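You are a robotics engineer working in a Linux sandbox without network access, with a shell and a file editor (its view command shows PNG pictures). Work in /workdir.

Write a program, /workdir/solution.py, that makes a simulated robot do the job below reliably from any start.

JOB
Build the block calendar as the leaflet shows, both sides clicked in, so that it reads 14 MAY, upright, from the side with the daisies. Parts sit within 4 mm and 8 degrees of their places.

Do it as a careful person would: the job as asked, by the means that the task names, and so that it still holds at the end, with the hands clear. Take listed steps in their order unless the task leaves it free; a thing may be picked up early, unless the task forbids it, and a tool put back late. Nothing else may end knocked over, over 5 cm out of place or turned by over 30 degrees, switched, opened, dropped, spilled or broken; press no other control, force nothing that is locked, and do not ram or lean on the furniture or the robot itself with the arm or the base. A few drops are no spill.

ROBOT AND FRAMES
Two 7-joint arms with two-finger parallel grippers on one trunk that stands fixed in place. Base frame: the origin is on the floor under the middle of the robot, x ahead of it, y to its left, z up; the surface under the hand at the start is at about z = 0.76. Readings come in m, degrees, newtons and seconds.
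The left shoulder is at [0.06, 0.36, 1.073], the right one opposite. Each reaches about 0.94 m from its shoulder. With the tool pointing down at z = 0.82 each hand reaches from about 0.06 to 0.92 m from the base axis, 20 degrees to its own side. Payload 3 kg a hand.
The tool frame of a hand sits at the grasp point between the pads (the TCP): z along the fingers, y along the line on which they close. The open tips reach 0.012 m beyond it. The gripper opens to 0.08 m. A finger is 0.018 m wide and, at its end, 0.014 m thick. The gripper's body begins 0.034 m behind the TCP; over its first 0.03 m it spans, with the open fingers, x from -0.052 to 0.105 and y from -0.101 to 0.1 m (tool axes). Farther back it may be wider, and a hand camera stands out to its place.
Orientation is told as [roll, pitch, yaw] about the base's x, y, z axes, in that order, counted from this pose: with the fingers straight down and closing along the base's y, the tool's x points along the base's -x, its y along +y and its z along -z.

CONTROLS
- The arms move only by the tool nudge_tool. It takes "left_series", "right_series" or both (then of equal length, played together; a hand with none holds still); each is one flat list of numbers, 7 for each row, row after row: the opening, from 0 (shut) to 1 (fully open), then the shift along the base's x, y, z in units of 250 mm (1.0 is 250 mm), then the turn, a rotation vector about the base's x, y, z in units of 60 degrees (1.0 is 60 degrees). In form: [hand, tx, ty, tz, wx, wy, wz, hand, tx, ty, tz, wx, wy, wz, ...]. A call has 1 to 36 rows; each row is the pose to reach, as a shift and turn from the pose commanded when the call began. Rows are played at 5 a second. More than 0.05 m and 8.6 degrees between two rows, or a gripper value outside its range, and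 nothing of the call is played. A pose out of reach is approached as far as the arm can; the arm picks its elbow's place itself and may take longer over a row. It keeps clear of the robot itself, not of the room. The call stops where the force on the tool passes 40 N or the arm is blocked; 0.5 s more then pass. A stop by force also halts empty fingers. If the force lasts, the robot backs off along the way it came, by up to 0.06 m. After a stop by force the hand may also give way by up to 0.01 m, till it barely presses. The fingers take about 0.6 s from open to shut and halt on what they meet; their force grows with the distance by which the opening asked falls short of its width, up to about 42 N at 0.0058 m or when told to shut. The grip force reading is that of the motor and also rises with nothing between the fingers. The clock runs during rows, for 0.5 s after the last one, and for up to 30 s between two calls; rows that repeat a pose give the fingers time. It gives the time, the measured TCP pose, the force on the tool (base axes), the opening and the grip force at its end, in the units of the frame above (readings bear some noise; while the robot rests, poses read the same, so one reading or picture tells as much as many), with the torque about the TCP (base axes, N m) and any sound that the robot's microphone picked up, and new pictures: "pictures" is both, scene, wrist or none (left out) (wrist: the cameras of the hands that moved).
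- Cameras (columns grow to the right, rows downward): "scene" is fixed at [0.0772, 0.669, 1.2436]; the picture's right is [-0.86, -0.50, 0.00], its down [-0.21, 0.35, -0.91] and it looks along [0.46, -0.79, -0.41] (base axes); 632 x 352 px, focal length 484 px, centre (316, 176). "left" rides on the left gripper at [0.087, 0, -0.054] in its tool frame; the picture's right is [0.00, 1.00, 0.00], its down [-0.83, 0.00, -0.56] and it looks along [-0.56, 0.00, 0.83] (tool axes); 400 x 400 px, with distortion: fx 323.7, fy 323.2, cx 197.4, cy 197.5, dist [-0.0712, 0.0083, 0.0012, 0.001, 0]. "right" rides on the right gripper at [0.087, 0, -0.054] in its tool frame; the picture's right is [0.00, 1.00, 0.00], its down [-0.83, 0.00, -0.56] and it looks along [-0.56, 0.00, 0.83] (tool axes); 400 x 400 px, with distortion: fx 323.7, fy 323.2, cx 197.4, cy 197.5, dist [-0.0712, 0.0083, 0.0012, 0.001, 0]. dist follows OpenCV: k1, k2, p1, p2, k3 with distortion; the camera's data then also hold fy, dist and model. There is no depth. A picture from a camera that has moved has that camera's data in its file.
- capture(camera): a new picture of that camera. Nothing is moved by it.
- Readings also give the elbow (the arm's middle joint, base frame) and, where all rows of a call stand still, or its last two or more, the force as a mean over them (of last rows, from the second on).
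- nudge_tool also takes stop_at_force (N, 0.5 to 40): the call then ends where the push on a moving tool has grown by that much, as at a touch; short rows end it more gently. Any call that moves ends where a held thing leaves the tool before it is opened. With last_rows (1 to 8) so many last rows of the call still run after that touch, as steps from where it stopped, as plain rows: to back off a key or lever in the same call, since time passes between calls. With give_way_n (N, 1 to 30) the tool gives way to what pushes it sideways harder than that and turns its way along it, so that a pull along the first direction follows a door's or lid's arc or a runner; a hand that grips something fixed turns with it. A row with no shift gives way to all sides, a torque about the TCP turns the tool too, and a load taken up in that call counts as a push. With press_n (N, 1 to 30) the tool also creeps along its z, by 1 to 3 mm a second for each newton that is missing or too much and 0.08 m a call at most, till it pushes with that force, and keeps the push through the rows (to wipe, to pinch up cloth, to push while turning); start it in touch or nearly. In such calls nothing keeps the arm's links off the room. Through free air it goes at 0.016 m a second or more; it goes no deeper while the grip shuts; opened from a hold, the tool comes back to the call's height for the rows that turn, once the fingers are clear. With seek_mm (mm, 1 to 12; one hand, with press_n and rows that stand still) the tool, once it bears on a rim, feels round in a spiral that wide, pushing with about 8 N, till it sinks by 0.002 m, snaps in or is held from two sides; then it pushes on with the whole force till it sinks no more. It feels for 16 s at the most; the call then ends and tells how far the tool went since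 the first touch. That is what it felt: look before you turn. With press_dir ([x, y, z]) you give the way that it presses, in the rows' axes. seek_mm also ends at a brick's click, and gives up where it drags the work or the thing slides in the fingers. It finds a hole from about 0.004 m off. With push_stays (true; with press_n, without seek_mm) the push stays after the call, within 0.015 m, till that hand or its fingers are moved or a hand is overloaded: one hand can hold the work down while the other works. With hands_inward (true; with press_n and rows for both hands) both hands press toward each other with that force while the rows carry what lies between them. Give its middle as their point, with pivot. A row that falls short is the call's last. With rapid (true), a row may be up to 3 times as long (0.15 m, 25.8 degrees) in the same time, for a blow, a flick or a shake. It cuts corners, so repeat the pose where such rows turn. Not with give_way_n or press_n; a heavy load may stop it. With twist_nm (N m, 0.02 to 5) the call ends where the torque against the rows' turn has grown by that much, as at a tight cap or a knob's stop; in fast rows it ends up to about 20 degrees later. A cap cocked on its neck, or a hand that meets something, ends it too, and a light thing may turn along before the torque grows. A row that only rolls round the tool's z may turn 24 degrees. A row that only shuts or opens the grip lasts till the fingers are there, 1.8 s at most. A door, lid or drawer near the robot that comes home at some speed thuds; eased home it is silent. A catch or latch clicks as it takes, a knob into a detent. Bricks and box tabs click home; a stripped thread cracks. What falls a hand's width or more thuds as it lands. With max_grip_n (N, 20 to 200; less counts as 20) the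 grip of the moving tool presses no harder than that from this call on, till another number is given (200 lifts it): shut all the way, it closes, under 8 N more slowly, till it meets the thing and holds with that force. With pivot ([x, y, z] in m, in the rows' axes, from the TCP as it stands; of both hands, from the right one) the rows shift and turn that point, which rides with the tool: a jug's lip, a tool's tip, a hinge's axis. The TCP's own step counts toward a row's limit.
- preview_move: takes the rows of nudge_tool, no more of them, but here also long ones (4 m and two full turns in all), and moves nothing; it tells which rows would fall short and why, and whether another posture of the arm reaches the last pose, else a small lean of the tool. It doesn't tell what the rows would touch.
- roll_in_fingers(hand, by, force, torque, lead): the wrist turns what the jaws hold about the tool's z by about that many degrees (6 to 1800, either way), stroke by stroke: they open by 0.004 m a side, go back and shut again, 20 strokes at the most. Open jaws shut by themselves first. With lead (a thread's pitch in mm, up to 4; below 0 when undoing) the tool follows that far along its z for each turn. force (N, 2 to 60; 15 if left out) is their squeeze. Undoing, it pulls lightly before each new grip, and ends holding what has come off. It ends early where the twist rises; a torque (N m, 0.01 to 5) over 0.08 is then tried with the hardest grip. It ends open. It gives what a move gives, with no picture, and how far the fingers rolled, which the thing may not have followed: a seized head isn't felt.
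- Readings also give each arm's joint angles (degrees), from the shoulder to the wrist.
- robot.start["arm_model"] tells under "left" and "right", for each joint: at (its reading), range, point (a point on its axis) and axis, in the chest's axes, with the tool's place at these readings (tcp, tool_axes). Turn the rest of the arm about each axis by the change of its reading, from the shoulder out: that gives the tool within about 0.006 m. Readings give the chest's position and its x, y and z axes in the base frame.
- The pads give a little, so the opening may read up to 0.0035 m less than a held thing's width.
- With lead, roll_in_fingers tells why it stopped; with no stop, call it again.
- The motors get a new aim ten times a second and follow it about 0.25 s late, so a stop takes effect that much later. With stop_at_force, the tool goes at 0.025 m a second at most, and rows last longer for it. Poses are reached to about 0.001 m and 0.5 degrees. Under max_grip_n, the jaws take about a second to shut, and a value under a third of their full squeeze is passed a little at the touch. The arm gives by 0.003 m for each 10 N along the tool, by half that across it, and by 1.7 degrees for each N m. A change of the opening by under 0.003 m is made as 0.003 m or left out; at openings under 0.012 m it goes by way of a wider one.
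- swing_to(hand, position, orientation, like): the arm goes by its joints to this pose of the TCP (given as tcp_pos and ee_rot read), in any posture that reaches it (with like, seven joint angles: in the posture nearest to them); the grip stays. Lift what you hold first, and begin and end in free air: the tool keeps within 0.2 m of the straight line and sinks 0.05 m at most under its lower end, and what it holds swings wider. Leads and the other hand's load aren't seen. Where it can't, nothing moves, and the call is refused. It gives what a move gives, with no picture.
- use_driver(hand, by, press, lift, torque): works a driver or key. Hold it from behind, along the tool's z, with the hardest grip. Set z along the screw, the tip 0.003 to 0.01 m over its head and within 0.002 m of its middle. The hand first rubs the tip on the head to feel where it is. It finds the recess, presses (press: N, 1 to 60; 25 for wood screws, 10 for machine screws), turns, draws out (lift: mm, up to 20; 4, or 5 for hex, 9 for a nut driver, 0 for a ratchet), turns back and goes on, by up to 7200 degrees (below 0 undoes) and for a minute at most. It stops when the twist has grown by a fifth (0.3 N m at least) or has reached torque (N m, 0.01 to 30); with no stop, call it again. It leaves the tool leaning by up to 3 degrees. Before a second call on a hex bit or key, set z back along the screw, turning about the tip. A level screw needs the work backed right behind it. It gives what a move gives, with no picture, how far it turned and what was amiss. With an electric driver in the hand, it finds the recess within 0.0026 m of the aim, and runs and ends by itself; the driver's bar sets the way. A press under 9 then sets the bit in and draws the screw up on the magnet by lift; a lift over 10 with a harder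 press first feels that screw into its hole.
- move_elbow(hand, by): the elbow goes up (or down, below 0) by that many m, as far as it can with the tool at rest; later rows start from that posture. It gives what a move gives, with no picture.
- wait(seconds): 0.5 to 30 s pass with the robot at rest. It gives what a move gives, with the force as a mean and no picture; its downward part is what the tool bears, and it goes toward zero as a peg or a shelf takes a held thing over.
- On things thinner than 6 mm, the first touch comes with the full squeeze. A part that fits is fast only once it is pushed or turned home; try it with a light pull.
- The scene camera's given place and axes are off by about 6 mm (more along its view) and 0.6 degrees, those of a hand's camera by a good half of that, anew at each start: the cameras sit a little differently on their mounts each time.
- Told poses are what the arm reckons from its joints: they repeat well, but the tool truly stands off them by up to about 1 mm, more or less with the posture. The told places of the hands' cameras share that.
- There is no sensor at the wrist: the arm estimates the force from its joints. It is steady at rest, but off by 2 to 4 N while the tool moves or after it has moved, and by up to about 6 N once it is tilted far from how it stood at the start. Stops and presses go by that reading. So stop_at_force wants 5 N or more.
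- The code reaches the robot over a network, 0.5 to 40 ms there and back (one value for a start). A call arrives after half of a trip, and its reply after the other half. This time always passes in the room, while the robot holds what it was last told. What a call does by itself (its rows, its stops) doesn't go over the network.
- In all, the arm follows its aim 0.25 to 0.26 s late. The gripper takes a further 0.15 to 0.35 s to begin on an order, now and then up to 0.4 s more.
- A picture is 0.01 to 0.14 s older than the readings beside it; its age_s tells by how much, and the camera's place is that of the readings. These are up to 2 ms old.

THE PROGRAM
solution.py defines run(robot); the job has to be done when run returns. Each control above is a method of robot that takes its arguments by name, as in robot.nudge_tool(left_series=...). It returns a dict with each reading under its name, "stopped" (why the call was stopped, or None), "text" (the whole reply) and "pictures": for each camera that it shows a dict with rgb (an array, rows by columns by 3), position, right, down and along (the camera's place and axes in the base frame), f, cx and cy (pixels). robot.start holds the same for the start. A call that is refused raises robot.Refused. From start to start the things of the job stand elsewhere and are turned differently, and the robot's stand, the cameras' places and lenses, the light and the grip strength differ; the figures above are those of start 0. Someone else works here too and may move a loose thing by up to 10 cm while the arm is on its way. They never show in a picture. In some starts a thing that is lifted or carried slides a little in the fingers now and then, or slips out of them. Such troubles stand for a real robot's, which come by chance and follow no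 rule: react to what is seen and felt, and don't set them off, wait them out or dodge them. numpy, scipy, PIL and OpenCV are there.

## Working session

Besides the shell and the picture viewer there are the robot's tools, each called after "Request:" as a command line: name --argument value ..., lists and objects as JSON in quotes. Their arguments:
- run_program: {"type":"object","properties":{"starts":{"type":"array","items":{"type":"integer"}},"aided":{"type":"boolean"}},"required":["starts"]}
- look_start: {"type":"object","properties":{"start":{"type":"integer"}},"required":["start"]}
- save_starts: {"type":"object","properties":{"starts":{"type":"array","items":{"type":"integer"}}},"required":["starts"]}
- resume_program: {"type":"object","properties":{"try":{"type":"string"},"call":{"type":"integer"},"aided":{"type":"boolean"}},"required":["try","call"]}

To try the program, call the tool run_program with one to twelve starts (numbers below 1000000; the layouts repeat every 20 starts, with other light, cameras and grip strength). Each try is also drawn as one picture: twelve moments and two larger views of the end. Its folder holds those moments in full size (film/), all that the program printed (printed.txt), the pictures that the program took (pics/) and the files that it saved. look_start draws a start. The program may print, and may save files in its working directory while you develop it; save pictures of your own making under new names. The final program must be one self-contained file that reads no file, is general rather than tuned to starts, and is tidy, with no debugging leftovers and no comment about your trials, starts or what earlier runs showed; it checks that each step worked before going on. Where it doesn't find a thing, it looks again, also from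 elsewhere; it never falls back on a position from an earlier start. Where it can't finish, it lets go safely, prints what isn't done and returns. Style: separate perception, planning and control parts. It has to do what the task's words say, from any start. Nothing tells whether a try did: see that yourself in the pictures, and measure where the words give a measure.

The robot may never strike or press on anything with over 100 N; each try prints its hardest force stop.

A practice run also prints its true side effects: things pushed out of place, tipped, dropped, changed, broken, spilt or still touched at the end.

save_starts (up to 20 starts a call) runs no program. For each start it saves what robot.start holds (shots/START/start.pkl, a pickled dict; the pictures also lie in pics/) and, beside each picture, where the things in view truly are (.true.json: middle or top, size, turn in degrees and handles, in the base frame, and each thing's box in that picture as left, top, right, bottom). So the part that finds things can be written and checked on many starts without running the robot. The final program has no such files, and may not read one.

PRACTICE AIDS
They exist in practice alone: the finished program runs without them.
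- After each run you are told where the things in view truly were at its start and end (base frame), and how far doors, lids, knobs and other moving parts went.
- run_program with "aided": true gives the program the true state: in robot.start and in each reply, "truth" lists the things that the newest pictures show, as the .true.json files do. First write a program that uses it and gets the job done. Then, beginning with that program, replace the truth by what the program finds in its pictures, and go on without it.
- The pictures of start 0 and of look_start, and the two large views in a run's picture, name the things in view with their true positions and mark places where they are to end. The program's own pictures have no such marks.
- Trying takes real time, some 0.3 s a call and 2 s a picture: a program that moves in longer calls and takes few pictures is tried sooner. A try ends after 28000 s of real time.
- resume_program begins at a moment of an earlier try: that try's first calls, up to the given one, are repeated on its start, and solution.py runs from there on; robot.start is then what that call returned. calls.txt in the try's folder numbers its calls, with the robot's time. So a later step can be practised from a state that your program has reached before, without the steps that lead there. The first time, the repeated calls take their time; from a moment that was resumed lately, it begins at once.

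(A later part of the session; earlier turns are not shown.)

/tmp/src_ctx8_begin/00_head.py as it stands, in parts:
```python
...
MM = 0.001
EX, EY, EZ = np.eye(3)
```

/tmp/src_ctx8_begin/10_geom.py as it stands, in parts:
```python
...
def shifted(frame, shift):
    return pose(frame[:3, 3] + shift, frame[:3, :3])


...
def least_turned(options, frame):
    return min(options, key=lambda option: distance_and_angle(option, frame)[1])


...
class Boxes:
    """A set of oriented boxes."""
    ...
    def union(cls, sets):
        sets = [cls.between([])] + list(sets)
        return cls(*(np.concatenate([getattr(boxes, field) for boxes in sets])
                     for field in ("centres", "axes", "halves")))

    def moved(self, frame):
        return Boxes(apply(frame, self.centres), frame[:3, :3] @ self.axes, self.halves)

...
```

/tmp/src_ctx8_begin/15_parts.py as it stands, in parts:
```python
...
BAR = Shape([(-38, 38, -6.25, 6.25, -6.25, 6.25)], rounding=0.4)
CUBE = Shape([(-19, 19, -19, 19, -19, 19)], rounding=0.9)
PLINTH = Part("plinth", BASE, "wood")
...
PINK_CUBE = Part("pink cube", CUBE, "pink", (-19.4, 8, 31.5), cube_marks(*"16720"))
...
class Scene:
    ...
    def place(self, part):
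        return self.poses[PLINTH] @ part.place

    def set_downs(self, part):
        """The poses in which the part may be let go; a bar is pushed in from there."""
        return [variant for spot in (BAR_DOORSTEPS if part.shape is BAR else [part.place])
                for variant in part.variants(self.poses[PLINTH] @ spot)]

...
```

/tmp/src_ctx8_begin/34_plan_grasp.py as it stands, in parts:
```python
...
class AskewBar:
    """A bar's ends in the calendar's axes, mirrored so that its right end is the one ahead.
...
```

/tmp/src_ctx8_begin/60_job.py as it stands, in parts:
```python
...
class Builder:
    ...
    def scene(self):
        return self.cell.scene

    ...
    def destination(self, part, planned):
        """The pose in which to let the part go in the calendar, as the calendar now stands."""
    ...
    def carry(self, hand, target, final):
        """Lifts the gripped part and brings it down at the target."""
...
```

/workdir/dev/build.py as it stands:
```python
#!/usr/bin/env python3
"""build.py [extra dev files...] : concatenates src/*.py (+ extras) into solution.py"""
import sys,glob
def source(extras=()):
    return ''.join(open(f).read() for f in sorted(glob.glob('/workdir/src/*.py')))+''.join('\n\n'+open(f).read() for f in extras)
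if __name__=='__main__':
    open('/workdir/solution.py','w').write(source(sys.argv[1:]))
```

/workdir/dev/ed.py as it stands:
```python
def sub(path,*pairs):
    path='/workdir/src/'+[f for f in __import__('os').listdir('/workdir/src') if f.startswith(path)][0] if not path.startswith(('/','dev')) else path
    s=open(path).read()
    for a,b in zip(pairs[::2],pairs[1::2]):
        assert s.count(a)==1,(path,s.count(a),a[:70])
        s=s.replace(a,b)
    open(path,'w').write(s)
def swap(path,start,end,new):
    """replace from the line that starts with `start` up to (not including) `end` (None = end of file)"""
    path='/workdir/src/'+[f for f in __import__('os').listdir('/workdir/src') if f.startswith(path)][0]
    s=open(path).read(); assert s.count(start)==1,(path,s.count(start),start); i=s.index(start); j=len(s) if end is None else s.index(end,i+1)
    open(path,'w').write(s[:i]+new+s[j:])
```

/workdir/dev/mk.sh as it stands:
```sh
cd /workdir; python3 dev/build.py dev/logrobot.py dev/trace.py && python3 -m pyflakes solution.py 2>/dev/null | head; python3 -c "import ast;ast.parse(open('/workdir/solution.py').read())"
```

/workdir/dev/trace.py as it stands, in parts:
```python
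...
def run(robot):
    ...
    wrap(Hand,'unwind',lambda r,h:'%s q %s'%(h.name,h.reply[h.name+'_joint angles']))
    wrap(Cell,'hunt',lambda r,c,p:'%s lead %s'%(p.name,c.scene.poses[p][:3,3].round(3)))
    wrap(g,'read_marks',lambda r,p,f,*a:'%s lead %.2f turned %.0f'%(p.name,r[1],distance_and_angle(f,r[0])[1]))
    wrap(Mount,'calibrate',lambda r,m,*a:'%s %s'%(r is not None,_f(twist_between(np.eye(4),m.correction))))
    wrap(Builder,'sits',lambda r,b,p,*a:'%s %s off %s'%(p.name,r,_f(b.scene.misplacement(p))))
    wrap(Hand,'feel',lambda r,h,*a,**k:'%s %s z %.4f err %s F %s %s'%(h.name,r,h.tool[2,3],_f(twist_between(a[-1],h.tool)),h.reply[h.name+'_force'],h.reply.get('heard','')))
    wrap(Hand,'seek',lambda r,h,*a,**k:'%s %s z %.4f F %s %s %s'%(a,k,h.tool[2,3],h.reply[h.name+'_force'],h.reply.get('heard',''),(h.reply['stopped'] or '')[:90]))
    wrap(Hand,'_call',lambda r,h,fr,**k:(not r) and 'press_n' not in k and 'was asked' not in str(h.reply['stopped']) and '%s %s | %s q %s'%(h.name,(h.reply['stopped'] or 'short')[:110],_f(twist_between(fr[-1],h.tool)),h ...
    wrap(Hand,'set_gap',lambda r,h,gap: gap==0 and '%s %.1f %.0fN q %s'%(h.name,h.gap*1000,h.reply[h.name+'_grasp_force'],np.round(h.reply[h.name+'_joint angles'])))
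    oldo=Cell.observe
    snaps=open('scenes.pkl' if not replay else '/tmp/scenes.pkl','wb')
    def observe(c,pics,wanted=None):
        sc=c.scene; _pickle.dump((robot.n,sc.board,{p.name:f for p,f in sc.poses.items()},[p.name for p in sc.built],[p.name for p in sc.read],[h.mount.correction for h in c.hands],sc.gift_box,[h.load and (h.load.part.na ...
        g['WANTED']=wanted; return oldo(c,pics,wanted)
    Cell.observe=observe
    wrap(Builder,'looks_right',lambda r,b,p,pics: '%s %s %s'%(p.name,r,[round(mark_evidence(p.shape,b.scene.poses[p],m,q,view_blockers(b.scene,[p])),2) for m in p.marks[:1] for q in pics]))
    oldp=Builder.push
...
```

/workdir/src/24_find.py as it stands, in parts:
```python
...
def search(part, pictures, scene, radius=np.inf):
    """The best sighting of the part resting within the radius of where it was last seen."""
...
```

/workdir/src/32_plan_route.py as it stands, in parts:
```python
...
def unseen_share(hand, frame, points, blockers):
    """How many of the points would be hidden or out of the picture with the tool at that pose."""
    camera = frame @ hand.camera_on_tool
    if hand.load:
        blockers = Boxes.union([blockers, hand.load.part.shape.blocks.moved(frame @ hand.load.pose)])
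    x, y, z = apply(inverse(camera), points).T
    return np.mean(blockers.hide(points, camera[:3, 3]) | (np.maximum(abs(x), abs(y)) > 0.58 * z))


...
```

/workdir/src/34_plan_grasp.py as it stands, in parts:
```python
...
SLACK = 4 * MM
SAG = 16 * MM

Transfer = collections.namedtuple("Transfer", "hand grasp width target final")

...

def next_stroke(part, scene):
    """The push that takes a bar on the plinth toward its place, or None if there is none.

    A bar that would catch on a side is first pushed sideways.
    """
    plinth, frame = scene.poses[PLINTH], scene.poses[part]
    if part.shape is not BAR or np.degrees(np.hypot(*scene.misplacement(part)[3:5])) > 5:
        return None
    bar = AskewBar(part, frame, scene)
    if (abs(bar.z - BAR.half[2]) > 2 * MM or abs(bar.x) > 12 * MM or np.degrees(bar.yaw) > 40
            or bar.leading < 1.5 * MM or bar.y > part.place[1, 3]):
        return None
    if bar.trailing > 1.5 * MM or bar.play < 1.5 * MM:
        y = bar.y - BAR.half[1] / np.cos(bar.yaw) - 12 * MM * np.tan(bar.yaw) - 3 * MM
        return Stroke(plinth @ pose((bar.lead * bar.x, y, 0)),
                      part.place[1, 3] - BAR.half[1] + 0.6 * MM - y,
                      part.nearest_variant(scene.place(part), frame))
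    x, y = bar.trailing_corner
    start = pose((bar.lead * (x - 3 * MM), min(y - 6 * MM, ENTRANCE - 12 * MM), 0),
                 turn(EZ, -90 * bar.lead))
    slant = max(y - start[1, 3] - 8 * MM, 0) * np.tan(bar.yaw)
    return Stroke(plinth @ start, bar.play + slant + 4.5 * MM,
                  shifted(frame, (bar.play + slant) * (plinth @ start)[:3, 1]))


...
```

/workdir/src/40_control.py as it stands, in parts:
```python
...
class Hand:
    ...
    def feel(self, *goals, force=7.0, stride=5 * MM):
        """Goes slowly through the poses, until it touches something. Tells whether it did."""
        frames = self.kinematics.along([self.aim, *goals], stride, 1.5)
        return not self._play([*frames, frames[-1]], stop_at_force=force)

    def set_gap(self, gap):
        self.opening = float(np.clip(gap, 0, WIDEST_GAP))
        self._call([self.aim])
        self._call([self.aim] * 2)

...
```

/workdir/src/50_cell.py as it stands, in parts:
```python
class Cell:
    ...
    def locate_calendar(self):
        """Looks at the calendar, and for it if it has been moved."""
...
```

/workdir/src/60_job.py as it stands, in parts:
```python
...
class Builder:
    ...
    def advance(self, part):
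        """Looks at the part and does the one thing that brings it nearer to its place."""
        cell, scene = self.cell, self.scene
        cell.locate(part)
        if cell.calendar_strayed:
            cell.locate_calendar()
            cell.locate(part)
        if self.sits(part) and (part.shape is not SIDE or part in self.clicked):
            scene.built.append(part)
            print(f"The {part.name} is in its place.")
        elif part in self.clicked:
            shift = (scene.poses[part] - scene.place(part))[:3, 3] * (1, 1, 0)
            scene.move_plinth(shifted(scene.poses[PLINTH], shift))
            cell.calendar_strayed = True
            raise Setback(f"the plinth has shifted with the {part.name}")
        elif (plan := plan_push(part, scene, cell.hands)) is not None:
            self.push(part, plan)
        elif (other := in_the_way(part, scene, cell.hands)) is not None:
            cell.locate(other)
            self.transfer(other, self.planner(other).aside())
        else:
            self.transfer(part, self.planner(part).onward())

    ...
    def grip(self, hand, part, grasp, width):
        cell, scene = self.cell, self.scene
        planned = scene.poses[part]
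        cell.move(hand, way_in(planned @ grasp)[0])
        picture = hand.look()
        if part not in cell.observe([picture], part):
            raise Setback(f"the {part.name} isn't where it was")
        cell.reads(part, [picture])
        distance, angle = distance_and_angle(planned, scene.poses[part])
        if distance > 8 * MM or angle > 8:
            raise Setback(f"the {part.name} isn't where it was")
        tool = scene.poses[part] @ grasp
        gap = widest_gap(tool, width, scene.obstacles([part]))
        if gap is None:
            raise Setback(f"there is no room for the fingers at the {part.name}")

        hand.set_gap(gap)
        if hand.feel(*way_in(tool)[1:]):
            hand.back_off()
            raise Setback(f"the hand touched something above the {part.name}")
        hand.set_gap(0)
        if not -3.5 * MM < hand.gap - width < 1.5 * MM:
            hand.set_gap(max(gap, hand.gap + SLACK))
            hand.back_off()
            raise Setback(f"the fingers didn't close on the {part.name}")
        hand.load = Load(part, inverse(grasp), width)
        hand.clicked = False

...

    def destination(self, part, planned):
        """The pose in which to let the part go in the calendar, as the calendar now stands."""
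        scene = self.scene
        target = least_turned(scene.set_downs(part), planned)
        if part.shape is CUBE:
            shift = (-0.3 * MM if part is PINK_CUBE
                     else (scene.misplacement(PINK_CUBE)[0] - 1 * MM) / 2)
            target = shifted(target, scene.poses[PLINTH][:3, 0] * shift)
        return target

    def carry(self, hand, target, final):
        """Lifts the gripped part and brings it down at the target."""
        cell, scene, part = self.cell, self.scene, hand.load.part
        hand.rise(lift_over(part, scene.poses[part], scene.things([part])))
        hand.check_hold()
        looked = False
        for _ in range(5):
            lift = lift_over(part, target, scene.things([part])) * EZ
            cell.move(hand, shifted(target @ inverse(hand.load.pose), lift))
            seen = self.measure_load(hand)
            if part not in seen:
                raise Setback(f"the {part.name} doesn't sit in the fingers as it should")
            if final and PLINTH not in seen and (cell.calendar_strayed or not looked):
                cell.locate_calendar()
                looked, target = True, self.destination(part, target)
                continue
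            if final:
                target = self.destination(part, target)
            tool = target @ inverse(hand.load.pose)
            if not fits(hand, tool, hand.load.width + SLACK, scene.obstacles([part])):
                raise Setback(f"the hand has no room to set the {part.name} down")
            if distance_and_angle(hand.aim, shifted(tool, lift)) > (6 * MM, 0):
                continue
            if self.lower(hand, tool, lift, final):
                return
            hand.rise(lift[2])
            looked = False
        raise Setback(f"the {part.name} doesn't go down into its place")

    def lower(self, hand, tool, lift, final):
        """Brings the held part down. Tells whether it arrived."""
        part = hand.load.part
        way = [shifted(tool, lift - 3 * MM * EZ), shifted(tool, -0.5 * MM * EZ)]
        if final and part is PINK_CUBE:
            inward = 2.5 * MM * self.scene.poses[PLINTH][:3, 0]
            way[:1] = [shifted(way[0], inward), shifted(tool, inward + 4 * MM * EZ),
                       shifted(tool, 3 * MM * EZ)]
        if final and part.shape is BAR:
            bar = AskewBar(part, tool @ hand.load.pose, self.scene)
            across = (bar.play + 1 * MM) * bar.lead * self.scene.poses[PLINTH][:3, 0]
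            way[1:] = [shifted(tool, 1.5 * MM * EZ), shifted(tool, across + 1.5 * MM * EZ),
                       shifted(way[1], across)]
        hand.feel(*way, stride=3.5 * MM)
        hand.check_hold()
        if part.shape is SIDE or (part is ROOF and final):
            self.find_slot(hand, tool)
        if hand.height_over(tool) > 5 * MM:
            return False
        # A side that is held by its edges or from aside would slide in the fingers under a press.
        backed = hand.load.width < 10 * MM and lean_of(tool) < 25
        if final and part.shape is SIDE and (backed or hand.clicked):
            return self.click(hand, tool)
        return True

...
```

```bash
cd /workdir; cat > /tmp/t.py <<'EOF'
import glob,re
for r in sorted(glob.glob('/workdir/runs/03[689]_*')):
    L=open(r+'/trace.txt').read().split('\n'); out=[]
    for i,l in enumerate(L):
        m=re.search(r'TRANSFER (pink|blue) cube (\w+) w38 (\[.*?\]).*-> .* yaw (-?\d+) tilt (\d+) True',l)
        if m:
            ds=None; fe=[]
            for k in L[i+1:]:
                if 'TRANSFER' in k or 'sits' in k: break
                if 'track_load' in k and ds is None: ds=k.split('d(tool)')[1].split()[:3]
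                if 'feel' in k and ds: fe.append(k.split('err')[1].split()[2])
            sit=next((k.split('off')[1].split()[0] for k in L[i+1:] if 'sits' in k),'')
            out.append('%s y%s t%s d%s f%s x%s'%(m[1][0],m[4],m[5],','.join(ds or []),','.join('%.0f'%float(f) for f in fe),sit))
    print(r[-11:],' | '.join(out))
EOF
python3 /tmp/t.py
```

```text
036_start32 p y-89 t8 d-0.8,0.7,1.0 f0 x-0.4 | b y-88 t8 d-0.4,0.8,-0.2 f0 x-1.5
038_start40 p y90 t8 d0.1,-1.1,-0.1 f1 x0.0 | b y-89 t8 d-0.4,-0.5,0.4 f1 x-1.3
038_start41 p y-89 t8 d0.5,-0.9,0.2 f1 x0.7 | b y-89 t0 d-0.9,-0.7,0.1 f1 x-0.6
038_start42 p y91 t8 d1.5,-0.5,0.3 f1 x0.0 | b y-89 t8 d1.1,-0.8,-0.9 f0 x-1.1
038_start43 p y-90 t8 d f x195.9 | p y-90 t8 d0.3,-0.0,-0.2 f1 x0.5 | b y90 t15 d-0.2,0.1,-0.6 f1 x-0.1
038_start44 p y90 t15 d0.1,-0.6,-0.0 f0 x-0.2 | b y-89 t8 d0.3,-0.3,0.3 f0 x0.0
038_start48 p y91 t8 d-0.5,1.3,-1.2 f2 x-0.1 | b y91 t8 d1.8,1.4,-0.5 f1 x-1.3
038_start50 p y89 t8 d2.3,-0.4,-0.8 f0 x-0.4 | b y88 t8 d1.0,-0.4,-0.6 f38,1 x-1.4
038_start52 
038_start53 p y91 t8 d-1.0,-0.9,-0.6 f1 x0.3 | b y-89 t30 d0.3,-0.8,-1.1 f1 x0.1
038_start58 p y-89 t8 d-0.7,-0.6,0.1 f0 x0.1 | b y91 t8 d0.2,-0.5,-1.0 f1 x-1.3
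039_start45 p y-90 t8 d-0.6,1.4,0.7 f0 x0.6 | b y-90 t8 d-1.0,1.3,0.2 f38,38,38,38,38,1 x-129.3 | b y-89 t8 d-1.7,1.4,0.0 f37,1 x-1.4
039_start46 p y92 t8 d1.6,-1.4,0.6 f0 x0.8 | b y92 t8 d0.8,-1.0,-1.0 f0 x-1.1 | b y91 t8 d0.8,-1.5,-0.2 f1 x-0.0
039_start47 p y90 t8 d0.5,-0.8,-0.0 f1 x-0.1 | b y-90 t8 d-0.6,-1.0,-0.1 f1 x0.3
039_start49 p y-89 t8 d-0.0,-0.7,0.1 f1 x0.9 | b y91 t8 d1.4,-1.3,-0.3 f1 x-0.6
039_start51 p y-90 t8 d0.3,0.7,0.8 f0 x-0.2 | b y90 t8 d-0.9,0.7,-0.3 f1 x-1.3
039_start52 
039_start54 p y90 t8 d0.6,-1.1,-1.0 f2 x1.1 | b y-90 t8 d-0.8,-0.6,0.5 f0 x-0.6
039_start55 p y-90 t8 d-0.7,-0.9,-0.1 f0 x0.9 | b y91 t15 d0.9,-0.8,-0.3 f1 x-1.0
039_start56 p y-89 t8 d-0.0,-0.6,-0.2 f0 x-0.3 | b y91 t8 d0.4,-0.5,-0.3 f1 x-1.0
039_start57 p y90 t8 d1.8,0.4,-0.0 f1 x-0.1 | b y-90 t8 d f x-193.5 | b y90 t44 d f x-265.5 | b y90 t44 d1.3,0.8,-1.0 f0 x-1.0
039_start59 p y89 t8 d2.1,1.4,-0.6 f1 x-0.1 | b y-92 t8 d-0.9,0.8,-0.1 f1 x-1.4
039_start72 p y-90 t8 d-1.5,0.3,0.6 f1 x-0.2 | b y-90 t15 d-1.7,0.3,1.6 f39,38,38,38,37,0 x89.5 | b y-90 t8 d-1.1,0.3,-0.0 f38,38,0 x-1.1
```

```bash
cd /workdir; cat > /tmp/e.py <<'EOF'
exec(open('/workdir/dev/ed.py').read())
swap('60_', '    def destination(', '    def carry(', '')
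sub('60_', '''                cell.locate_calendar()
                looked, target = True, self.destination(part, target)
                continue
            if final:
                target = self.destination(part, target)
''', '''                cell.locate_calendar()
                looked, target = True, least_turned(scene.set_downs(part), target)
                continue
            if final:
                target = least_turned(scene.set_downs(part), target)
''', '''        """Brings the held part down. Tells whether it arrived."""
        part = hand.load.part
        way = [shifted(tool, lift - 3 * MM * EZ), shifted(tool, -0.5 * MM * EZ)]
        if final and part is PINK_CUBE:
            inward = 2.5 * MM * self.scene.poses[PLINTH][:3, 0]
            way[:1] = [shifted(way[0], inward), shifted(tool, inward + 4 * MM * EZ),
                       shifted(tool, 3 * MM * EZ)]
        if final and part.shape is BAR:
            bar = AskewBar(part, tool @ hand.load.pose, self.scene)
            across = (bar.play + 1 * MM) * bar.lead * self.scene.poses[PLINTH][:3, 0]
            way[1:] = [shifted(tool, 1.5 * MM * EZ), shifted(tool, across + 1.5 * MM * EZ),
                       shifted(way[1], across)]
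        hand.feel(*way, stride=3.5 * MM)
''', '''        """Brings the held part down. Tells whether it arrived."""
        part, rightward = hand.load.part, self.scene.poses[PLINTH][:3, 0]
        way = way_down(part, tool @ hand.load.pose, lift[2], self.scene, final)
        hand.feel(*(shifted(tool, x * rightward + z * EZ) for x, z in way), stride=3.5 * MM)
''', '''        hand.set_gap(0)
''', '''        hand.set_gap(width - SQUEEZE if width > 3 * SQUEEZE else 0)
''')
sub('34_', '''SAG = 16 * MM
''', '''SAG = 16 * MM
SQUEEZE = 10 * MM
''', '''def next_stroke(''', '''def way_down(part, target, lift, scene, final):
    """The steps by which a part comes down: how far to the calendar's right and how high.

    In the calendar, bars and cubes are brought up against a side, which then guides them.
    """
    top, bottom = lift - 3 * MM, -0.5 * MM
    if final and part.shape is BAR:
        bar = AskewBar(part, target, scene)
        clear, against, height = 0, (bar.play + 1 * MM) * bar.lead, 1.5 * MM
    elif final and part.shape is CUBE:
        outward = np.sign(part.place[0, 3])
        clear, against, height = -2.5 * MM * outward, 1.5 * MM * outward, 44 * MM
    else:
        return [(0, top), (0, bottom)]
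    return [(clear, top), (clear, height), (against, height), (against, bottom)]


def next_stroke(''')
sub('dev/trace.py', "lambda r,h,gap: gap==0 and", "lambda r,h,gap: (gap==0 or h.reply[h.name+'_grasp_force']>15) and")
EOF
python3 /tmp/e.py; awk 'length>100 {print FILENAME": "FNR}' src/*.py; sh dev/mk.sh; cat dev/sum.py
```

```text
src/32_plan_route.py: 51
"""sum.py GLOB: setbacks and the end state (from the truth of the last pictures)"""
import sys,glob,re,pickle,os,itertools,numpy as np
for run in sorted((r for r in glob.glob('/workdir/runs/'+sys.argv[1]) if os.path.exists(r+'/trace.txt')),key=os.path.getmtime):
    ev=[]
    for l in open(run+'/trace.txt'):
        n=int(re.match(r'\[(\d+)',l)[1])
        if 'CHAOS' in l: ev.append((n,'*'))
        elif '>>' in l and 'is in its' not in l and 'reads 14' not in l:
            t=l.split('>> ')[1].strip().replace('Trying again: ','').replace('the ','').replace(' slipped out of fingers',' slip').rstrip('.')
            ev.append((n,t))
    txt=''
    for t,g in itertools.groupby(ev,key=lambda e:e[1]):
        g=list(g); txt+='*' if t=='*' else '%d %s%s; '%(g[0][0],t,' x%d'%len(g) if len(g)>1 else '')
    f=open(run+'/log.pkl','rb'); pickle.load(f); tr={}; last=0
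    try:
        while True:
            name,n,k,rep=pickle.load(f); last=n
            if name=='capture' and isinstance(rep,dict):
                for t in rep.get('truth',[]): tr[t['name'] if 'side' not in t['name'] else (t['name'],n,t['centre'][1])]=(n,t)
    except EOFError: pass
    out=''
    if 'calendar plinth' in tr:
        n0,p=tr['calendar plinth']; yaw=p.get('turn',p.get('yaw_deg',p.get('yaw'))); a=np.radians(yaw); R=np.array([[np.cos(a),-np.sin(a),0],[np.sin(a),np.cos(a),0],[0,0,1]])
        for nm,pl in (('yellow month bar',(0,-4.3,8.25)),('pink date cube',(-19.4,8,33.5)),('blue date cube',(19.4,8,33.5)),('calendar roof',(0,8,62))):
            if nm in tr:
                n,t=tr[nm]; d=R.T@(np.array(t['centre'])-p['centre'])*1000-pl; y=t.get('turn',t.get('yaw_deg',t.get('yaw')))
                per=180 if 'roof' in nm else 360; dy=(y-yaw+per/2)%per-per/2
                out+=' %s %.1f/%.0f%s'%(nm.split()[0][:4],np.linalg.norm(d),dy,'' if n>last-8 else '(old)')
    print(os.path.basename(run),last,'|',out,'|',txt)
```

```bash
cd /workdir; cat > /tmp/e.py <<'EOF'
exec(open('/workdir/dev/ed.py').read())
sub('32_', '''        blockers = Boxes.union([blockers, hand.load.part.shape.blocks.moved(frame @ hand.load.pose)])
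''', '''        carried = hand.load.part.shape.blocks.moved(frame @ hand.load.pose)
        blockers = Boxes.union([blockers, carried])
''')
EOF
python3 /tmp/e.py; python3 dev/unused.py; sh dev/mk.sh
```

```text
unused def true_scene
unused import time
UNDEFINED look_at CLOSE_UP
UNDEFINED __init__ _pickle
unused local strip s
UNDEFINED note _pickle
UNDEFINED __getattr__ _pickle
UNDEFINED run _pickle
```

Request:
run_program --starts '[55,52,45,72,70,77,63,64,66,79]' --aided true

```text
start 55: the program ran to its end; ended at 506 s after 250 calls; force stops 0; side effects: none; picture: runs/040_start55/film.png
truly, at the start (base frame, m): green month bar middle [0.533, -0.161, 0.772], turned 61.0 degrees; orange month bar middle [0.545, -0.03, 0.772], turned 18.0 degrees; yellow month bar middle [0.418, 0.025, 0.772], turned -93.0 degrees; pink date cube middle [0.562, 0.266, 0.785], turned 90.0 degrees; blue date cube middle [0.475, 0.252, 0.785], turned 122.0 degrees; calendar roof middle [0.47, 0.06, 0.771], turned -90.0 degrees; calendar side middle [0.615, 0.333, 0.809], turned -90.0 degrees; calendar side middle [0.615, 0.287, 0.809], turned -90.0 degrees; calendar plinth middle [0.577, 0.11, 0.78], turned -90.0 degrees; teal work board middle [0.545, 0.11, 0.77], turned -90.0 degrees; lemon print bag clip lever middle [0.777, 0.532, 0.781], turned to -0.0 degrees (shut 0.0, open 20.0); lemon print bag clip middle [0.78, 0.533, 0.775], turned -69.0 degrees; lilac crystal pen middle [0.805, 0.448, 0.774], turned 85.0 degrees; grey floral bag clip lever middle [0.77, 0.568, 0.781], turned to -0.0 degrees (shut 0.0, open 20.0); white pencil middle [0.825, 0.437, 0.774], turned 83.0 degrees
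truly, at the end (base frame, m): yellow month bar middle [0.573, 0.104, 0.788], turned -89.0 degrees; pink date cube middle [0.586, 0.124, 0.813], turned -89.0 degrees; blue date cube middle [0.584, 0.085, 0.813], turned -89.0 degrees; calendar roof middle [0.585, 0.104, 0.842], turned -89.0 degrees; calendar side middle [0.586, 0.061, 0.811], turned -90.0 degrees
truly, parts that move: lemon print bag clip lever turns from 0 (shut) to 20 (open) degrees: -0 at the start, -0 to -0 on the way, -0 at the end; grey floral bag clip lever turns from 0 (shut) to 20 (open) degrees: -0 at the start, -0 to -0 on the way, -0 at the end; label maker power key slides from 0 (shut) to 2 (open) mm: -0 at the start, -0 to -0 on the way, -0 at the end; top right drawer cabinet drawer slides from 0 (shut) to 315 (open) mm: 0 at the start, 0 to 0 on the way, 0 at the end; label maker print key slides from 0 (shut) to 2 (open) mm: -0 at the start, -0 to -0 on the way, -0 at the end; label maker space key slides from 0 (shut) to 2 (open) mm: -0 at the start, -0 to -0 on the way, -0 at the end; label maker delete key slides from 0 (shut) to 2 (open) mm: -0 at the start, -0 to -0 on the way, -0 at the end; biscuit clip lever turns from 0 (shut) to 16 (open) degrees: -0 at the start, -0 to -0 on the way, -0 at the end
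[249] The calendar is built and reads 14 MAY.

start 52: the program ran to its end; ended at 576 s after 287 calls; force stops 0; side effects: none; picture: runs/040_start52/film.png
truly, at the start (base frame, m): green month bar middle [0.795, -0.183, 0.766], turned -88.0 degrees; orange month bar middle [0.56, 0.129, 0.772], turned 113.0 degrees; yellow month bar middle [0.668, -0.03, 0.772], turned -42.0 degrees; pink date cube middle [0.608, 0.367, 0.785], turned -92.0 degrees; blue date cube middle [0.703, 0.205, 0.785], turned -111.0 degrees; calendar roof middle [0.579, -0.19, 0.771], turned 98.0 degrees; calendar side middle [0.715, 0.333, 0.809], turned -90.0 degrees; calendar side middle [0.715, 0.287, 0.809], turned -90.0 degrees; box lid middle [0.87, -0.26, 0.857], turned -90.0 degrees; teal work board middle [0.645, 0.11, 0.77], turned -90.0 degrees; calendar plinth middle [0.677, 0.11, 0.78], turned -90.0 degrees; gift box middle [0.87, -0.26, 0.808], turned -90.0 degrees
truly, at the end (base frame, m): yellow month bar middle [0.678, 0.109, 0.788], turned -90.0 degrees; pink date cube middle [0.69, 0.129, 0.813], turned -90.0 degrees; blue date cube middle [0.691, 0.091, 0.813], turned -90.0 degrees; calendar roof middle [0.69, 0.109, 0.842], turned 90.0 degrees; calendar side middle [0.69, 0.152, 0.811], turned -90.0 degrees; calendar side middle [0.69, 0.067, 0.811], turned -90.0 degrees
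truly, parts that move: lemon print bag clip lever turns from 0 (shut) to 20 (open) degrees: -0 at the start, -0 to -0 on the way, -0 at the end; top right drawer cabinet drawer slides from 0 (shut) to 315 (open) mm: 0 at the start, 0 to 0 on the way, 0 at the end; embosser lever turns from -22 (shut) to 2 (open) degrees: -22 at the start, -22 to -22 on the way, -22 at the end; second right drawer cabinet drawer slides from 0 (shut) to 315 (open) mm: 0 at the start, 0 to 0 on the way, 0 at the end; biscuit clip lever turns from 0 (shut) to 16 (open) degrees: -0 at the start, -0 to -0 on the way, -0 at the end; label maker print key slides from 0 (shut) to 2 (open) mm: -0 at the start, -0 to -0 on the way, -0 at the end; third right drawer cabinet drawer slides from 0 (shut) to 315 (open) mm: 0 at the start, 0 to 0 on the way, 0 at the end; grey floral bag clip lever turns from 0 (shut) to 20 (open) degrees: -0 at the start, -0 to -0 on the way, -0 at the end
[286] The calendar is built and reads 14 MAY.

start 45: the program ran to its end; ended at 2384 s after 1297 calls; force stops 0; side effects: none; picture: runs/040_start45/film.png
truly, at the start (base frame, m): green month bar middle [0.683, -0.141, 0.772], turned 38.0 degrees; orange month bar middle [0.615, -0.052, 0.772], turned -32.0 degrees; yellow month bar middle [0.695, -0.055, 0.772], turned 60.0 degrees; pink date cube middle [0.647, 0.417, 0.785], turned -12.0 degrees; blue date cube middle [0.659, 0.284, 0.785], turned -15.0 degrees; calendar roof middle [0.59, 0.075, 0.771], turned -88.0 degrees; calendar side middle [0.765, 0.333, 0.809], turned -90.0 degrees; calendar side middle [0.765, 0.287, 0.809], turned -90.0 degrees; teal work board middle [0.695, 0.11, 0.77], turned -90.0 degrees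; calendar plinth middle [0.727, 0.11, 0.78], turned -90.0 degrees; box lid middle [0.92, -0.26, 0.857], turned -90.0 degrees; gift box middle [0.92, -0.26, 0.808], turned -90.0 degrees
truly, at the end (base frame, m): yellow month bar middle [0.727, 0.114, 0.788], turned -90.0 degrees; pink date cube middle [0.737, 0.133, 0.813], turned -90.0 degrees; blue date cube middle [0.738, 0.094, 0.813], turned -90.0 degrees; calendar roof middle [0.74, 0.113, 0.842], turned -90.0 degrees; calendar side middle [0.739, 0.156, 0.811], turned -90.0 degrees; calendar side middle [0.739, 0.071, 0.811], turned -90.0 degrees
truly, parts that move: lemon print bag clip lever turns from 0 (shut) to 20 (open) degrees: -0 at the start, -0 to -0 on the way, -0 at the end; top right drawer cabinet drawer slides from 0 (shut) to 315 (open) mm: 0 at the start, 0 to 0 on the way, 0 at the end; biscuit clip lever turns from 0 (shut) to 16 (open) degrees: -0 at the start, -0 to -0 on the way, -0 at the end; second right drawer cabinet drawer slides from 0 (shut) to 315 (open) mm: 0 at the start, 0 to 0 on the way, 0 at the end; crystal pen top turns from 0 (shut) to 180 (open) degrees: -0 at the start, -0 to -0 on the way, -0 at the end; third right drawer cabinet drawer slides from 0 (shut) to 315 (open) mm: 0 at the start, 0 to 0 on the way, 0 at the end; grey floral bag clip lever turns from 0 (shut) to 20 (open) degrees: -0 at the start, -0 to -0 on the way, -0 at the end; embosser lever turns from -22 (shut) to 2 (open) degrees: -22 at the start, -22 to -22 on the way, -22 at the end
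[1296] Not finished, as the yellow bar isn't in sight. Not in place: yellow bar, pink cube, blue cube, roof.

start 72: the program ran to its end; ended at 594 s after 289 calls; force stops 0; side effects: none; picture: runs/040_start72/film.png
truly, at the start (base frame, m): green month bar middle [0.795, -0.183, 0.766], turned -88.0 degrees; orange month bar middle [0.56, 0.129, 0.772], turned 113.0 degrees; yellow month bar middle [0.668, -0.03, 0.772], turned -42.0 degrees; pink date cube middle [0.608, 0.367, 0.785], turned -92.0 degrees; blue date cube middle [0.703, 0.205, 0.785], turned -111.0 degrees; calendar roof middle [0.579, -0.19, 0.771], turned 98.0 degrees; calendar side middle [0.715, 0.333, 0.809], turned -90.0 degrees; calendar side middle [0.715, 0.287, 0.809], turned -90.0 degrees; box lid middle [0.87, -0.26, 0.857], turned -90.0 degrees; gift box middle [0.87, -0.26, 0.808], turned -90.0 degrees; teal work board middle [0.645, 0.11, 0.77], turned -90.0 degrees; calendar plinth middle [0.677, 0.11, 0.78], turned -90.0 degrees; blue card offcut middle [0.91, -0.12, 0.76], turned -28.0 degrees; calendar leaflet middle [0.876, 0.109, 0.893], turned -90.0 degrees; lilac crystal pen middle [0.905, 0.448, 0.774], turned 85.0 degrees; white pencil middle [0.925, 0.437, 0.774], turned 83.0 degrees
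truly, at the end (base frame, m): yellow month bar middle [0.683, 0.117, 0.788], turned -91.0 degrees; pink date cube middle [0.695, 0.137, 0.813], turned -91.0 degrees; blue date cube middle [0.695, 0.098, 0.813], turned -91.0 degrees; calendar roof middle [0.695, 0.117, 0.842], turned 89.0 degrees; calendar side middle [0.696, 0.16, 0.811], turned -92.0 degrees; calendar side middle [0.694, 0.075, 0.811], turned -91.0 degrees
truly, parts that move: embosser lever turns from -22 (shut) to 2 (open) degrees: -22 at the start, -22 to -22 on the way, -22 at the end; lemon print bag clip lever turns from 0 (shut) to 20 (open) degrees: -0 at the start, -0 to -0 on the way, -0 at the end; label maker print key slides from 0 (shut) to 2 (open) mm: -0 at the start, -0 to -0 on the way, -0 at the end; top right drawer cabinet drawer slides from 0 (shut) to 315 (open) mm: 0 at the start, 0 to 0 on the way, 0 at the end; biscuit clip lever turns from 0 (shut) to 16 (open) degrees: -0 at the start, -0 to -0 on the way, -0 at the end; rainbow pocket notebook cover turns from 0 (shut) to 175 (open) degrees: -0 at the start, -0 to -0 on the way, -0 at the end; second right drawer cabinet drawer slides from 0 (shut) to 315 (open) mm: 0 at the start, 0 to 0 on the way, 0 at the end
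[288] The calendar is built and reads 14 MAY.

start 70: the program ran to its end; ended at 556 s after 271 calls; force stops 0; side effects: none; picture: runs/040_start70/film.png
truly, at the start (base frame, m): green month bar middle [0.695, -0.359, 0.772], turned -56.0 degrees; orange month bar middle [0.59, -0.115, 0.772], turned -93.0 degrees; yellow month bar middle [0.717, -0.249, 0.772], turned -153.0 degrees; pink date cube middle [0.59, 0.049, 0.785], turned -73.0 degrees; blue date cube middle [0.646, -0.069, 0.785], turned 151.0 degrees; calendar roof middle [0.609, -0.277, 0.771], turned 105.0 degrees; calendar side middle [0.765, 0.133, 0.809], turned -90.0 degrees; calendar side middle [0.765, 0.087, 0.809], turned -90.0 degrees; long marker cap middle [0.921, 0.232, 0.775], turned 83.0 degrees; teal work board middle [0.695, -0.09, 0.77], turned -90.0 degrees; calendar plinth middle [0.727, -0.09, 0.78], turned -90.0 degrees
truly, at the end (base frame, m): yellow month bar middle [0.72, -0.096, 0.788], turned -90.0 degrees; calendar roof middle [0.732, -0.095, 0.842], turned 90.0 degrees; calendar side middle [0.732, -0.138, 0.811], turned -90.0 degrees
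truly, parts that move: lemon print bag clip lever turns from 0 (shut) to 20 (open) degrees: -0 at the start, -0 to -0 on the way, -0 at the end; label maker print key slides from 0 (shut) to 2 (open) mm: -0 at the start, -0 to -0 on the way, -0 at the end; label maker space key slides from 0 (shut) to 2 (open) mm: -0 at the start, -0 to -0 on the way, -0 at the end; top right drawer cabinet drawer slides from 0 (shut) to 315 (open) mm: 0 at the start, 0 to 0 on the way, 0 at the end; grey floral bag clip lever turns from 0 (shut) to 20 (open) degrees: -0 at the start, -0 to -0 on the way, -0 at the end; embosser lever turns from -22 (shut) to 2 (open) degrees: -22 at the start, -22 to -22 on the way, -22 at the end; second right drawer cabinet drawer slides from 0 (shut) to 315 (open) mm: 0 at the start, 0 to 0 on the way, 0 at the end
[270] The calendar is built and reads 14 MAY.

start 77: the program ran to its end; ended at 545 s after 274 calls; force stops 0; side effects: none; picture: runs/040_start77/film.png
truly, at the start (base frame, m): green month bar middle [0.463, -0.151, 0.772], turned -116.0 degrees; orange month bar middle [0.614, -0.03, 0.772], turned 46.0 degrees; yellow month bar middle [0.612, -0.196, 0.772], turned -162.0 degrees; pink date cube middle [0.442, 0.254, 0.785], turned -12.0 degrees; blue date cube middle [0.462, 0.366, 0.785], turned 40.0 degrees; calendar roof middle [0.47, 0.06, 0.771], turned -90.0 degrees; calendar side middle [0.615, 0.333, 0.809], turned -90.0 degrees; calendar side middle [0.615, 0.287, 0.809], turned -90.0 degrees; box lid middle [0.77, -0.26, 0.857], turned -90.0 degrees; teal work board middle [0.545, 0.11, 0.77], turned -90.0 degrees; calendar plinth middle [0.577, 0.11, 0.78], turned -90.0 degrees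; gift box middle [0.77, -0.26, 0.808], turned -90.0 degrees; calendar leaflet middle [0.776, 0.109, 0.893], turned -90.0 degrees; blue card offcut middle [0.81, -0.12, 0.76], turned -28.0 degrees
truly, at the end (base frame, m): yellow month bar middle [0.569, 0.108, 0.788], turned -90.0 degrees; pink date cube middle [0.581, 0.127, 0.813], turned -90.0 degrees; blue date cube middle [0.581, 0.089, 0.813], turned -90.0 degrees; calendar roof middle [0.581, 0.109, 0.842], turned -90.0 degrees; calendar side middle [0.582, 0.151, 0.811], turned -90.0 degrees; calendar side middle [0.581, 0.065, 0.811], turned -90.0 degrees; grey floral bag clip lever middle [0.77, 0.568, 0.781], turned to -0.0 degrees (shut 0.0, open 20.0); lemon print bag clip lever middle [0.778, 0.532, 0.781], turned to -0.0 degrees (shut 0.0, open 20.0)
truly, parts that move: lemon print bag clip lever turns from 0 (shut) to 20 (open) degrees: -0 at the start, -0 to -0 on the way, -0 at the end; top right drawer cabinet drawer slides from 0 (shut) to 315 (open) mm: 0 at the start, 0 to 0 on the way, 0 at the end; label maker print key slides from 0 (shut) to 2 (open) mm: -0 at the start, -0 to -0 on the way, -0 at the end; grey floral bag clip lever turns from 0 (shut) to 20 (open) degrees: -0 at the start, -0 to -0 on the way, -0 at the end; crystal pen top turns from 0 (shut) to 180 (open) degrees: -0 at the start, -0 to -0 on the way, -0 at the end; embosser lever turns from -22 (shut) to 2 (open) degrees: -22 at the start, -22 to -22 on the way, -22 at the end; second right drawer cabinet drawer slides from 0 (shut) to 315 (open) mm: 0 at the start, 0 to 0 on the way, 0 at the end
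[273] The calendar is built and reads 14 MAY.

start 63: the program ran to its end; ended at 585 s after 301 calls; force stops 0; side effects: none; picture: runs/040_start63/film.png
truly, at the start (base frame, m): green month bar middle [0.73, -0.102, 0.772], turned 60.0 degrees; orange month bar middle [0.69, -0.005, 0.772], turned -53.0 degrees; yellow month bar middle [0.545, -0.083, 0.772], turned -56.0 degrees; pink date cube middle [0.657, 0.208, 0.785], turned 41.0 degrees; blue date cube middle [0.655, 0.392, 0.785], turned 167.0 degrees; calendar roof middle [0.57, 0.06, 0.771], turned -90.0 degrees; calendar side middle [0.715, 0.333, 0.809], turned -90.0 degrees; calendar side middle [0.715, 0.287, 0.809], turned -90.0 degrees; teal work board middle [0.645, 0.11, 0.77], turned -90.0 degrees; calendar plinth middle [0.677, 0.11, 0.78], turned -90.0 degrees
truly, at the end (base frame, m): yellow month bar middle [0.684, 0.11, 0.788], turned -88.0 degrees; pink date cube middle [0.696, 0.13, 0.813], turned -88.0 degrees; blue date cube middle [0.698, 0.092, 0.813], turned -88.0 degrees; calendar roof middle [0.697, 0.111, 0.842], turned -88.0 degrees; calendar side middle [0.695, 0.154, 0.811], turned -88.0 degrees; calendar side middle [0.697, 0.068, 0.811], turned -88.0 degrees
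truly, parts that move: lemon print bag clip lever turns from 0 (shut) to 20 (open) degrees: -0 at the start, -0 to -0 on the way, -0 at the end; top right drawer cabinet drawer slides from 0 (shut) to 315 (open) mm: 0 at the start, 0 to 0 on the way, 0 at the end; embosser lever turns from -22 (shut) to 2 (open) degrees: -22 at the start, -22 to -22 on the way, -22 at the end; grey floral bag clip lever turns from 0 (shut) to 20 (open) degrees: -0 at the start, -0 to -0 on the way, -0 at the end; correction tape supply reel turns from 0 (shut) to 360 (open) degrees: -0 at the start, -0 to -0 on the way, -0 at the end; second right drawer cabinet drawer slides from 0 (shut) to 315 (open) mm: 0 at the start, 0 to 0 on the way, 0 at the end
[300] The calendar is built and reads 14 MAY.

start 64: the program ran to its end; ended at 580 s after 285 calls; force stops 0; side effects: none; picture: runs/040_start64/film.png
truly, at the start (base frame, m): green month bar middle [0.584, -0.325, 0.772], turned -84.0 degrees; orange month bar middle [0.587, -0.207, 0.772], turned -85.0 degrees; yellow month bar middle [0.728, -0.276, 0.772], turned 50.0 degrees; pink date cube middle [0.697, 0.14, 0.785], turned 149.0 degrees; blue date cube middle [0.604, 0.252, 0.785], turned -42.0 degrees; calendar roof middle [0.62, -0.09, 0.771], turned -90.0 degrees; calendar side middle [0.765, 0.183, 0.809], turned -90.0 degrees; calendar side middle [0.765, 0.137, 0.809], turned -90.0 degrees; teal work board middle [0.695, -0.04, 0.77], turned -90.0 degrees; calendar plinth middle [0.727, -0.04, 0.78], turned -90.0 degrees; box lid middle [0.92, -0.41, 0.857], turned -90.0 degrees; gift box middle [0.92, -0.41, 0.808], turned -90.0 degrees
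truly, at the end (base frame, m): yellow month bar middle [0.73, -0.043, 0.788], turned -90.0 degrees; pink date cube middle [0.74, -0.025, 0.813], turned -90.0 degrees; blue date cube middle [0.742, -0.064, 0.813], turned -90.0 degrees; calendar roof middle [0.741, -0.044, 0.842], turned -90.0 degrees; calendar side middle [0.742, -0.001, 0.811], turned -90.0 degrees; calendar side middle [0.742, -0.087, 0.811], turned -90.0 degrees
truly, parts that move: lemon print bag clip lever turns from 0 (shut) to 20 (open) degrees: -0 at the start, -0 to -0 on the way, -0 at the end; top right drawer cabinet drawer slides from 0 (shut) to 315 (open) mm: 0 at the start, 0 to 0 on the way, 0 at the end; embosser lever turns from -22 (shut) to 2 (open) degrees: -22 at the start, -22 to -22 on the way, -22 at the end; second right drawer cabinet drawer slides from 0 (shut) to 315 (open) mm: 0 at the start, 0 to 0 on the way, 0 at the end; biscuit clip lever turns from 0 (shut) to 16 (open) degrees: -0 at the start, -0 to -0 on the way, -0 at the end; grey floral bag clip lever turns from 0 (shut) to 20 (open) degrees: -0 at the start, -0 to -0 on the way, -0 at the end
[284] The calendar is built and reads 14 MAY.

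start 66: the program ran to its end; ended at 490 s after 251 calls; force stops 0; side effects: none; picture: runs/040_start66/film.png
truly, at the start (base frame, m): green month bar middle [0.546, -0.272, 0.772], turned 71.0 degrees; orange month bar middle [0.616, -0.282, 0.772], turned -40.0 degrees; yellow month bar middle [0.62, -0.18, 0.772], turned -40.0 degrees; pink date cube middle [0.48, -0.217, 0.785], turned 91.0 degrees; blue date cube middle [0.481, 0.231, 0.785], turned 0.0 degrees; calendar roof middle [0.519, -0.006, 0.771], turned -114.0 degrees; calendar side middle [0.665, 0.183, 0.809], turned -90.0 degrees; calendar side middle [0.665, 0.137, 0.809], turned -90.0 degrees; calendar plinth middle [0.627, -0.04, 0.78], turned -90.0 degrees; teal work board middle [0.595, -0.04, 0.77], turned -90.0 degrees; calendar leaflet middle [0.826, -0.041, 0.893], turned -90.0 degrees; box lid middle [0.82, -0.41, 0.857], turned -90.0 degrees; gift box middle [0.82, -0.41, 0.808], turned -90.0 degrees; blue card offcut middle [0.86, -0.27, 0.76], turned -28.0 degrees
truly, at the end (base frame, m): green month bar middle [0.655, -0.049, 0.788], turned 93.0 degrees; orange month bar middle [0.643, -0.05, 0.788], turned -87.0 degrees; yellow month bar middle [0.63, -0.05, 0.788], turned -87.0 degrees; pink date cube middle [0.641, -0.03, 0.813], turned -87.0 degrees
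truly, parts that move: lemon print bag clip lever turns from 0 (shut) to 20 (open) degrees: -0 at the start, -0 to -0 on the way, -0 at the end; top right drawer cabinet drawer slides from 0 (shut) to 315 (open) mm: 0 at the start, 0 to 0 on the way, 0 at the end; second right drawer cabinet drawer slides from 0 (shut) to 315 (open) mm: 0 at the start, 0 to 0 on the way, 0 at the end; embosser lever turns from -22 (shut) to 2 (open) degrees: -22 at the start, -22 to -22 on the way, -22 at the end; grey floral bag clip lever turns from 0 (shut) to 20 (open) degrees: -0 at the start, -0 to -0 on the way, -0 at the end; biscuit clip lever turns from 0 (shut) to 16 (open) degrees: -0 at the start, -0 to -0 on the way, -0 at the end
[250] The calendar is built and reads 14 MAY.

start 79: the program ran to its end; ended at 539 s after 284 calls; force stops 0; side effects: none; picture: runs/040_start79/film.png
truly, at the start (base frame, m): green month bar middle [0.638, -0.077, 0.772], turned -113.0 degrees; orange month bar middle [0.696, -0.249, 0.772], turned -83.0 degrees; yellow month bar middle [0.568, 0.11, 0.772], turned 10.0 degrees; pink date cube middle [0.543, 0.192, 0.785], turned -83.0 degrees; blue date cube middle [0.697, 0.335, 0.785], turned -55.0 degrees; calendar roof middle [0.57, 0.01, 0.771], turned -90.0 degrees; calendar side middle [0.715, 0.283, 0.809], turned -90.0 degrees; calendar side middle [0.715, 0.237, 0.809], turned -90.0 degrees; teal work board middle [0.645, 0.06, 0.77], turned -90.0 degrees; calendar plinth middle [0.677, 0.06, 0.78], turned -90.0 degrees; calendar leaflet middle [0.876, 0.059, 0.893], turned -90.0 degrees
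truly, at the end (base frame, m): yellow month bar middle [0.681, 0.066, 0.788], turned -91.0 degrees; pink date cube middle [0.694, 0.085, 0.813], turned -90.0 degrees; blue date cube middle [0.694, 0.046, 0.813], turned -90.0 degrees; calendar roof middle [0.693, 0.066, 0.842], turned -90.0 degrees; calendar side middle [0.693, 0.108, 0.811], turned -91.0 degrees; calendar side middle [0.692, 0.023, 0.811], turned -91.0 degrees
truly, parts that move: lemon print bag clip lever turns from 0 (shut) to 20 (open) degrees: -0 at the start, -0 to -0 on the way, -0 at the end; top right drawer cabinet drawer slides from 0 (shut) to 315 (open) mm: 0 at the start, 0 to 0 on the way, 0 at the end; second right drawer cabinet drawer slides from 0 (shut) to 315 (open) mm: 0 at the start, 0 to 0 on the way, 0 at the end; third right drawer cabinet drawer slides from 0 (shut) to 315 (open) mm: 0 at the start, 0 to 0 on the way, 0 at the end
[283] The calendar is built and reads 14 MAY.
```

```bash
cd /workdir; python3 dev/sum.py '040_*' | cut -c1-600; grep -h "set_gap" runs/040_start55/trace.txt | cut -c1-50 | head -12
```

```text
040_start55 250 |  yell 0.4/0 pink 1.5/0 blue 1.5/0 cale 0.1/0 | 
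040_start66 251 |  yell 0.4/0 pink 0.5/0 blue 1.1/0 cale 0.4/0 | 
040_start77 274 |  yell 0.7/0 pink 1.2/0 blue 1.2/0 cale 1.4/0 | 
040_start79 284 |  yell 1.0/0 pink 1.1/1 blue 1.5/1 cale 1.1/1 | 98 green bar slip; 
040_start64 285 |  yell 1.1/0 pink 2.1/0 blue 0.8/0 cale 1.0/0 | 
040_start70 271 |  yell 1.1/0 pink 1.2/0 blue 1.3/0 cale 0.0/0 | 
040_start52 287 |  yell 1.1/0 pink 0.6/0 blue 1.2/0 cale 1.0/0 | 
040_start63 301 |  yell 0.9/0 pink 1.1/0 blue 1.4/0 cale 1.0/0 | 212 pink cube slip; 
040_start72 289 |  yell 1.1/0 pink 0.7/0 blue 0.8/0 cale 0.9/0 | 103 hand touched something above green bar x2; 
040_start45 1297 |  yell 1.1/0 pink 2.1/0 blue 1.2/0 cale 1.0/0 | 149 orange bar isn't where it was; 249 roof slip; 275 calendar doesn't look as leaflet shows; 365 yellow bar isn't seen well enough; 469 yellow bar isn't in sight; 553 yellow bar isn't seen well enough; 620 yellow bar isn't in sight x2; 835 yellow bar isn't seen well enough; 870 yellow bar isn't in sight; 966 yellow bar isn't seen well enough; 996 yellow bar isn't in sight; 1113 yellow bar isn't seen well enough; 1148 yellow bar isn't in sight; 1261 yellow bar isn't seen well enough; 1296 yellow bar isn't in sight; 1296 Not fini
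[54 112s] set_gap left 8.0 37N q [-39.  35.  46. 1
[76 156s] set_gap left 8.0 37N q [-44.  34.  46. 1
[97 197s] set_gap left 11.5 37N q [  4.  70.  57. 
[130 266s] set_gap right 11.5 37N q [ 12.  36.  20
[162 330s] set_gap right 11.5 37N q [  6.  34.  34
[196 398s] set_gap left 38.1 37N q [ -9.  25.  17.
[216 436s] set_gap left 37.4 34N q [-14.  20.  29.
[237 479s] set_gap right 49.0 36N q [ 13.  35.  26
```

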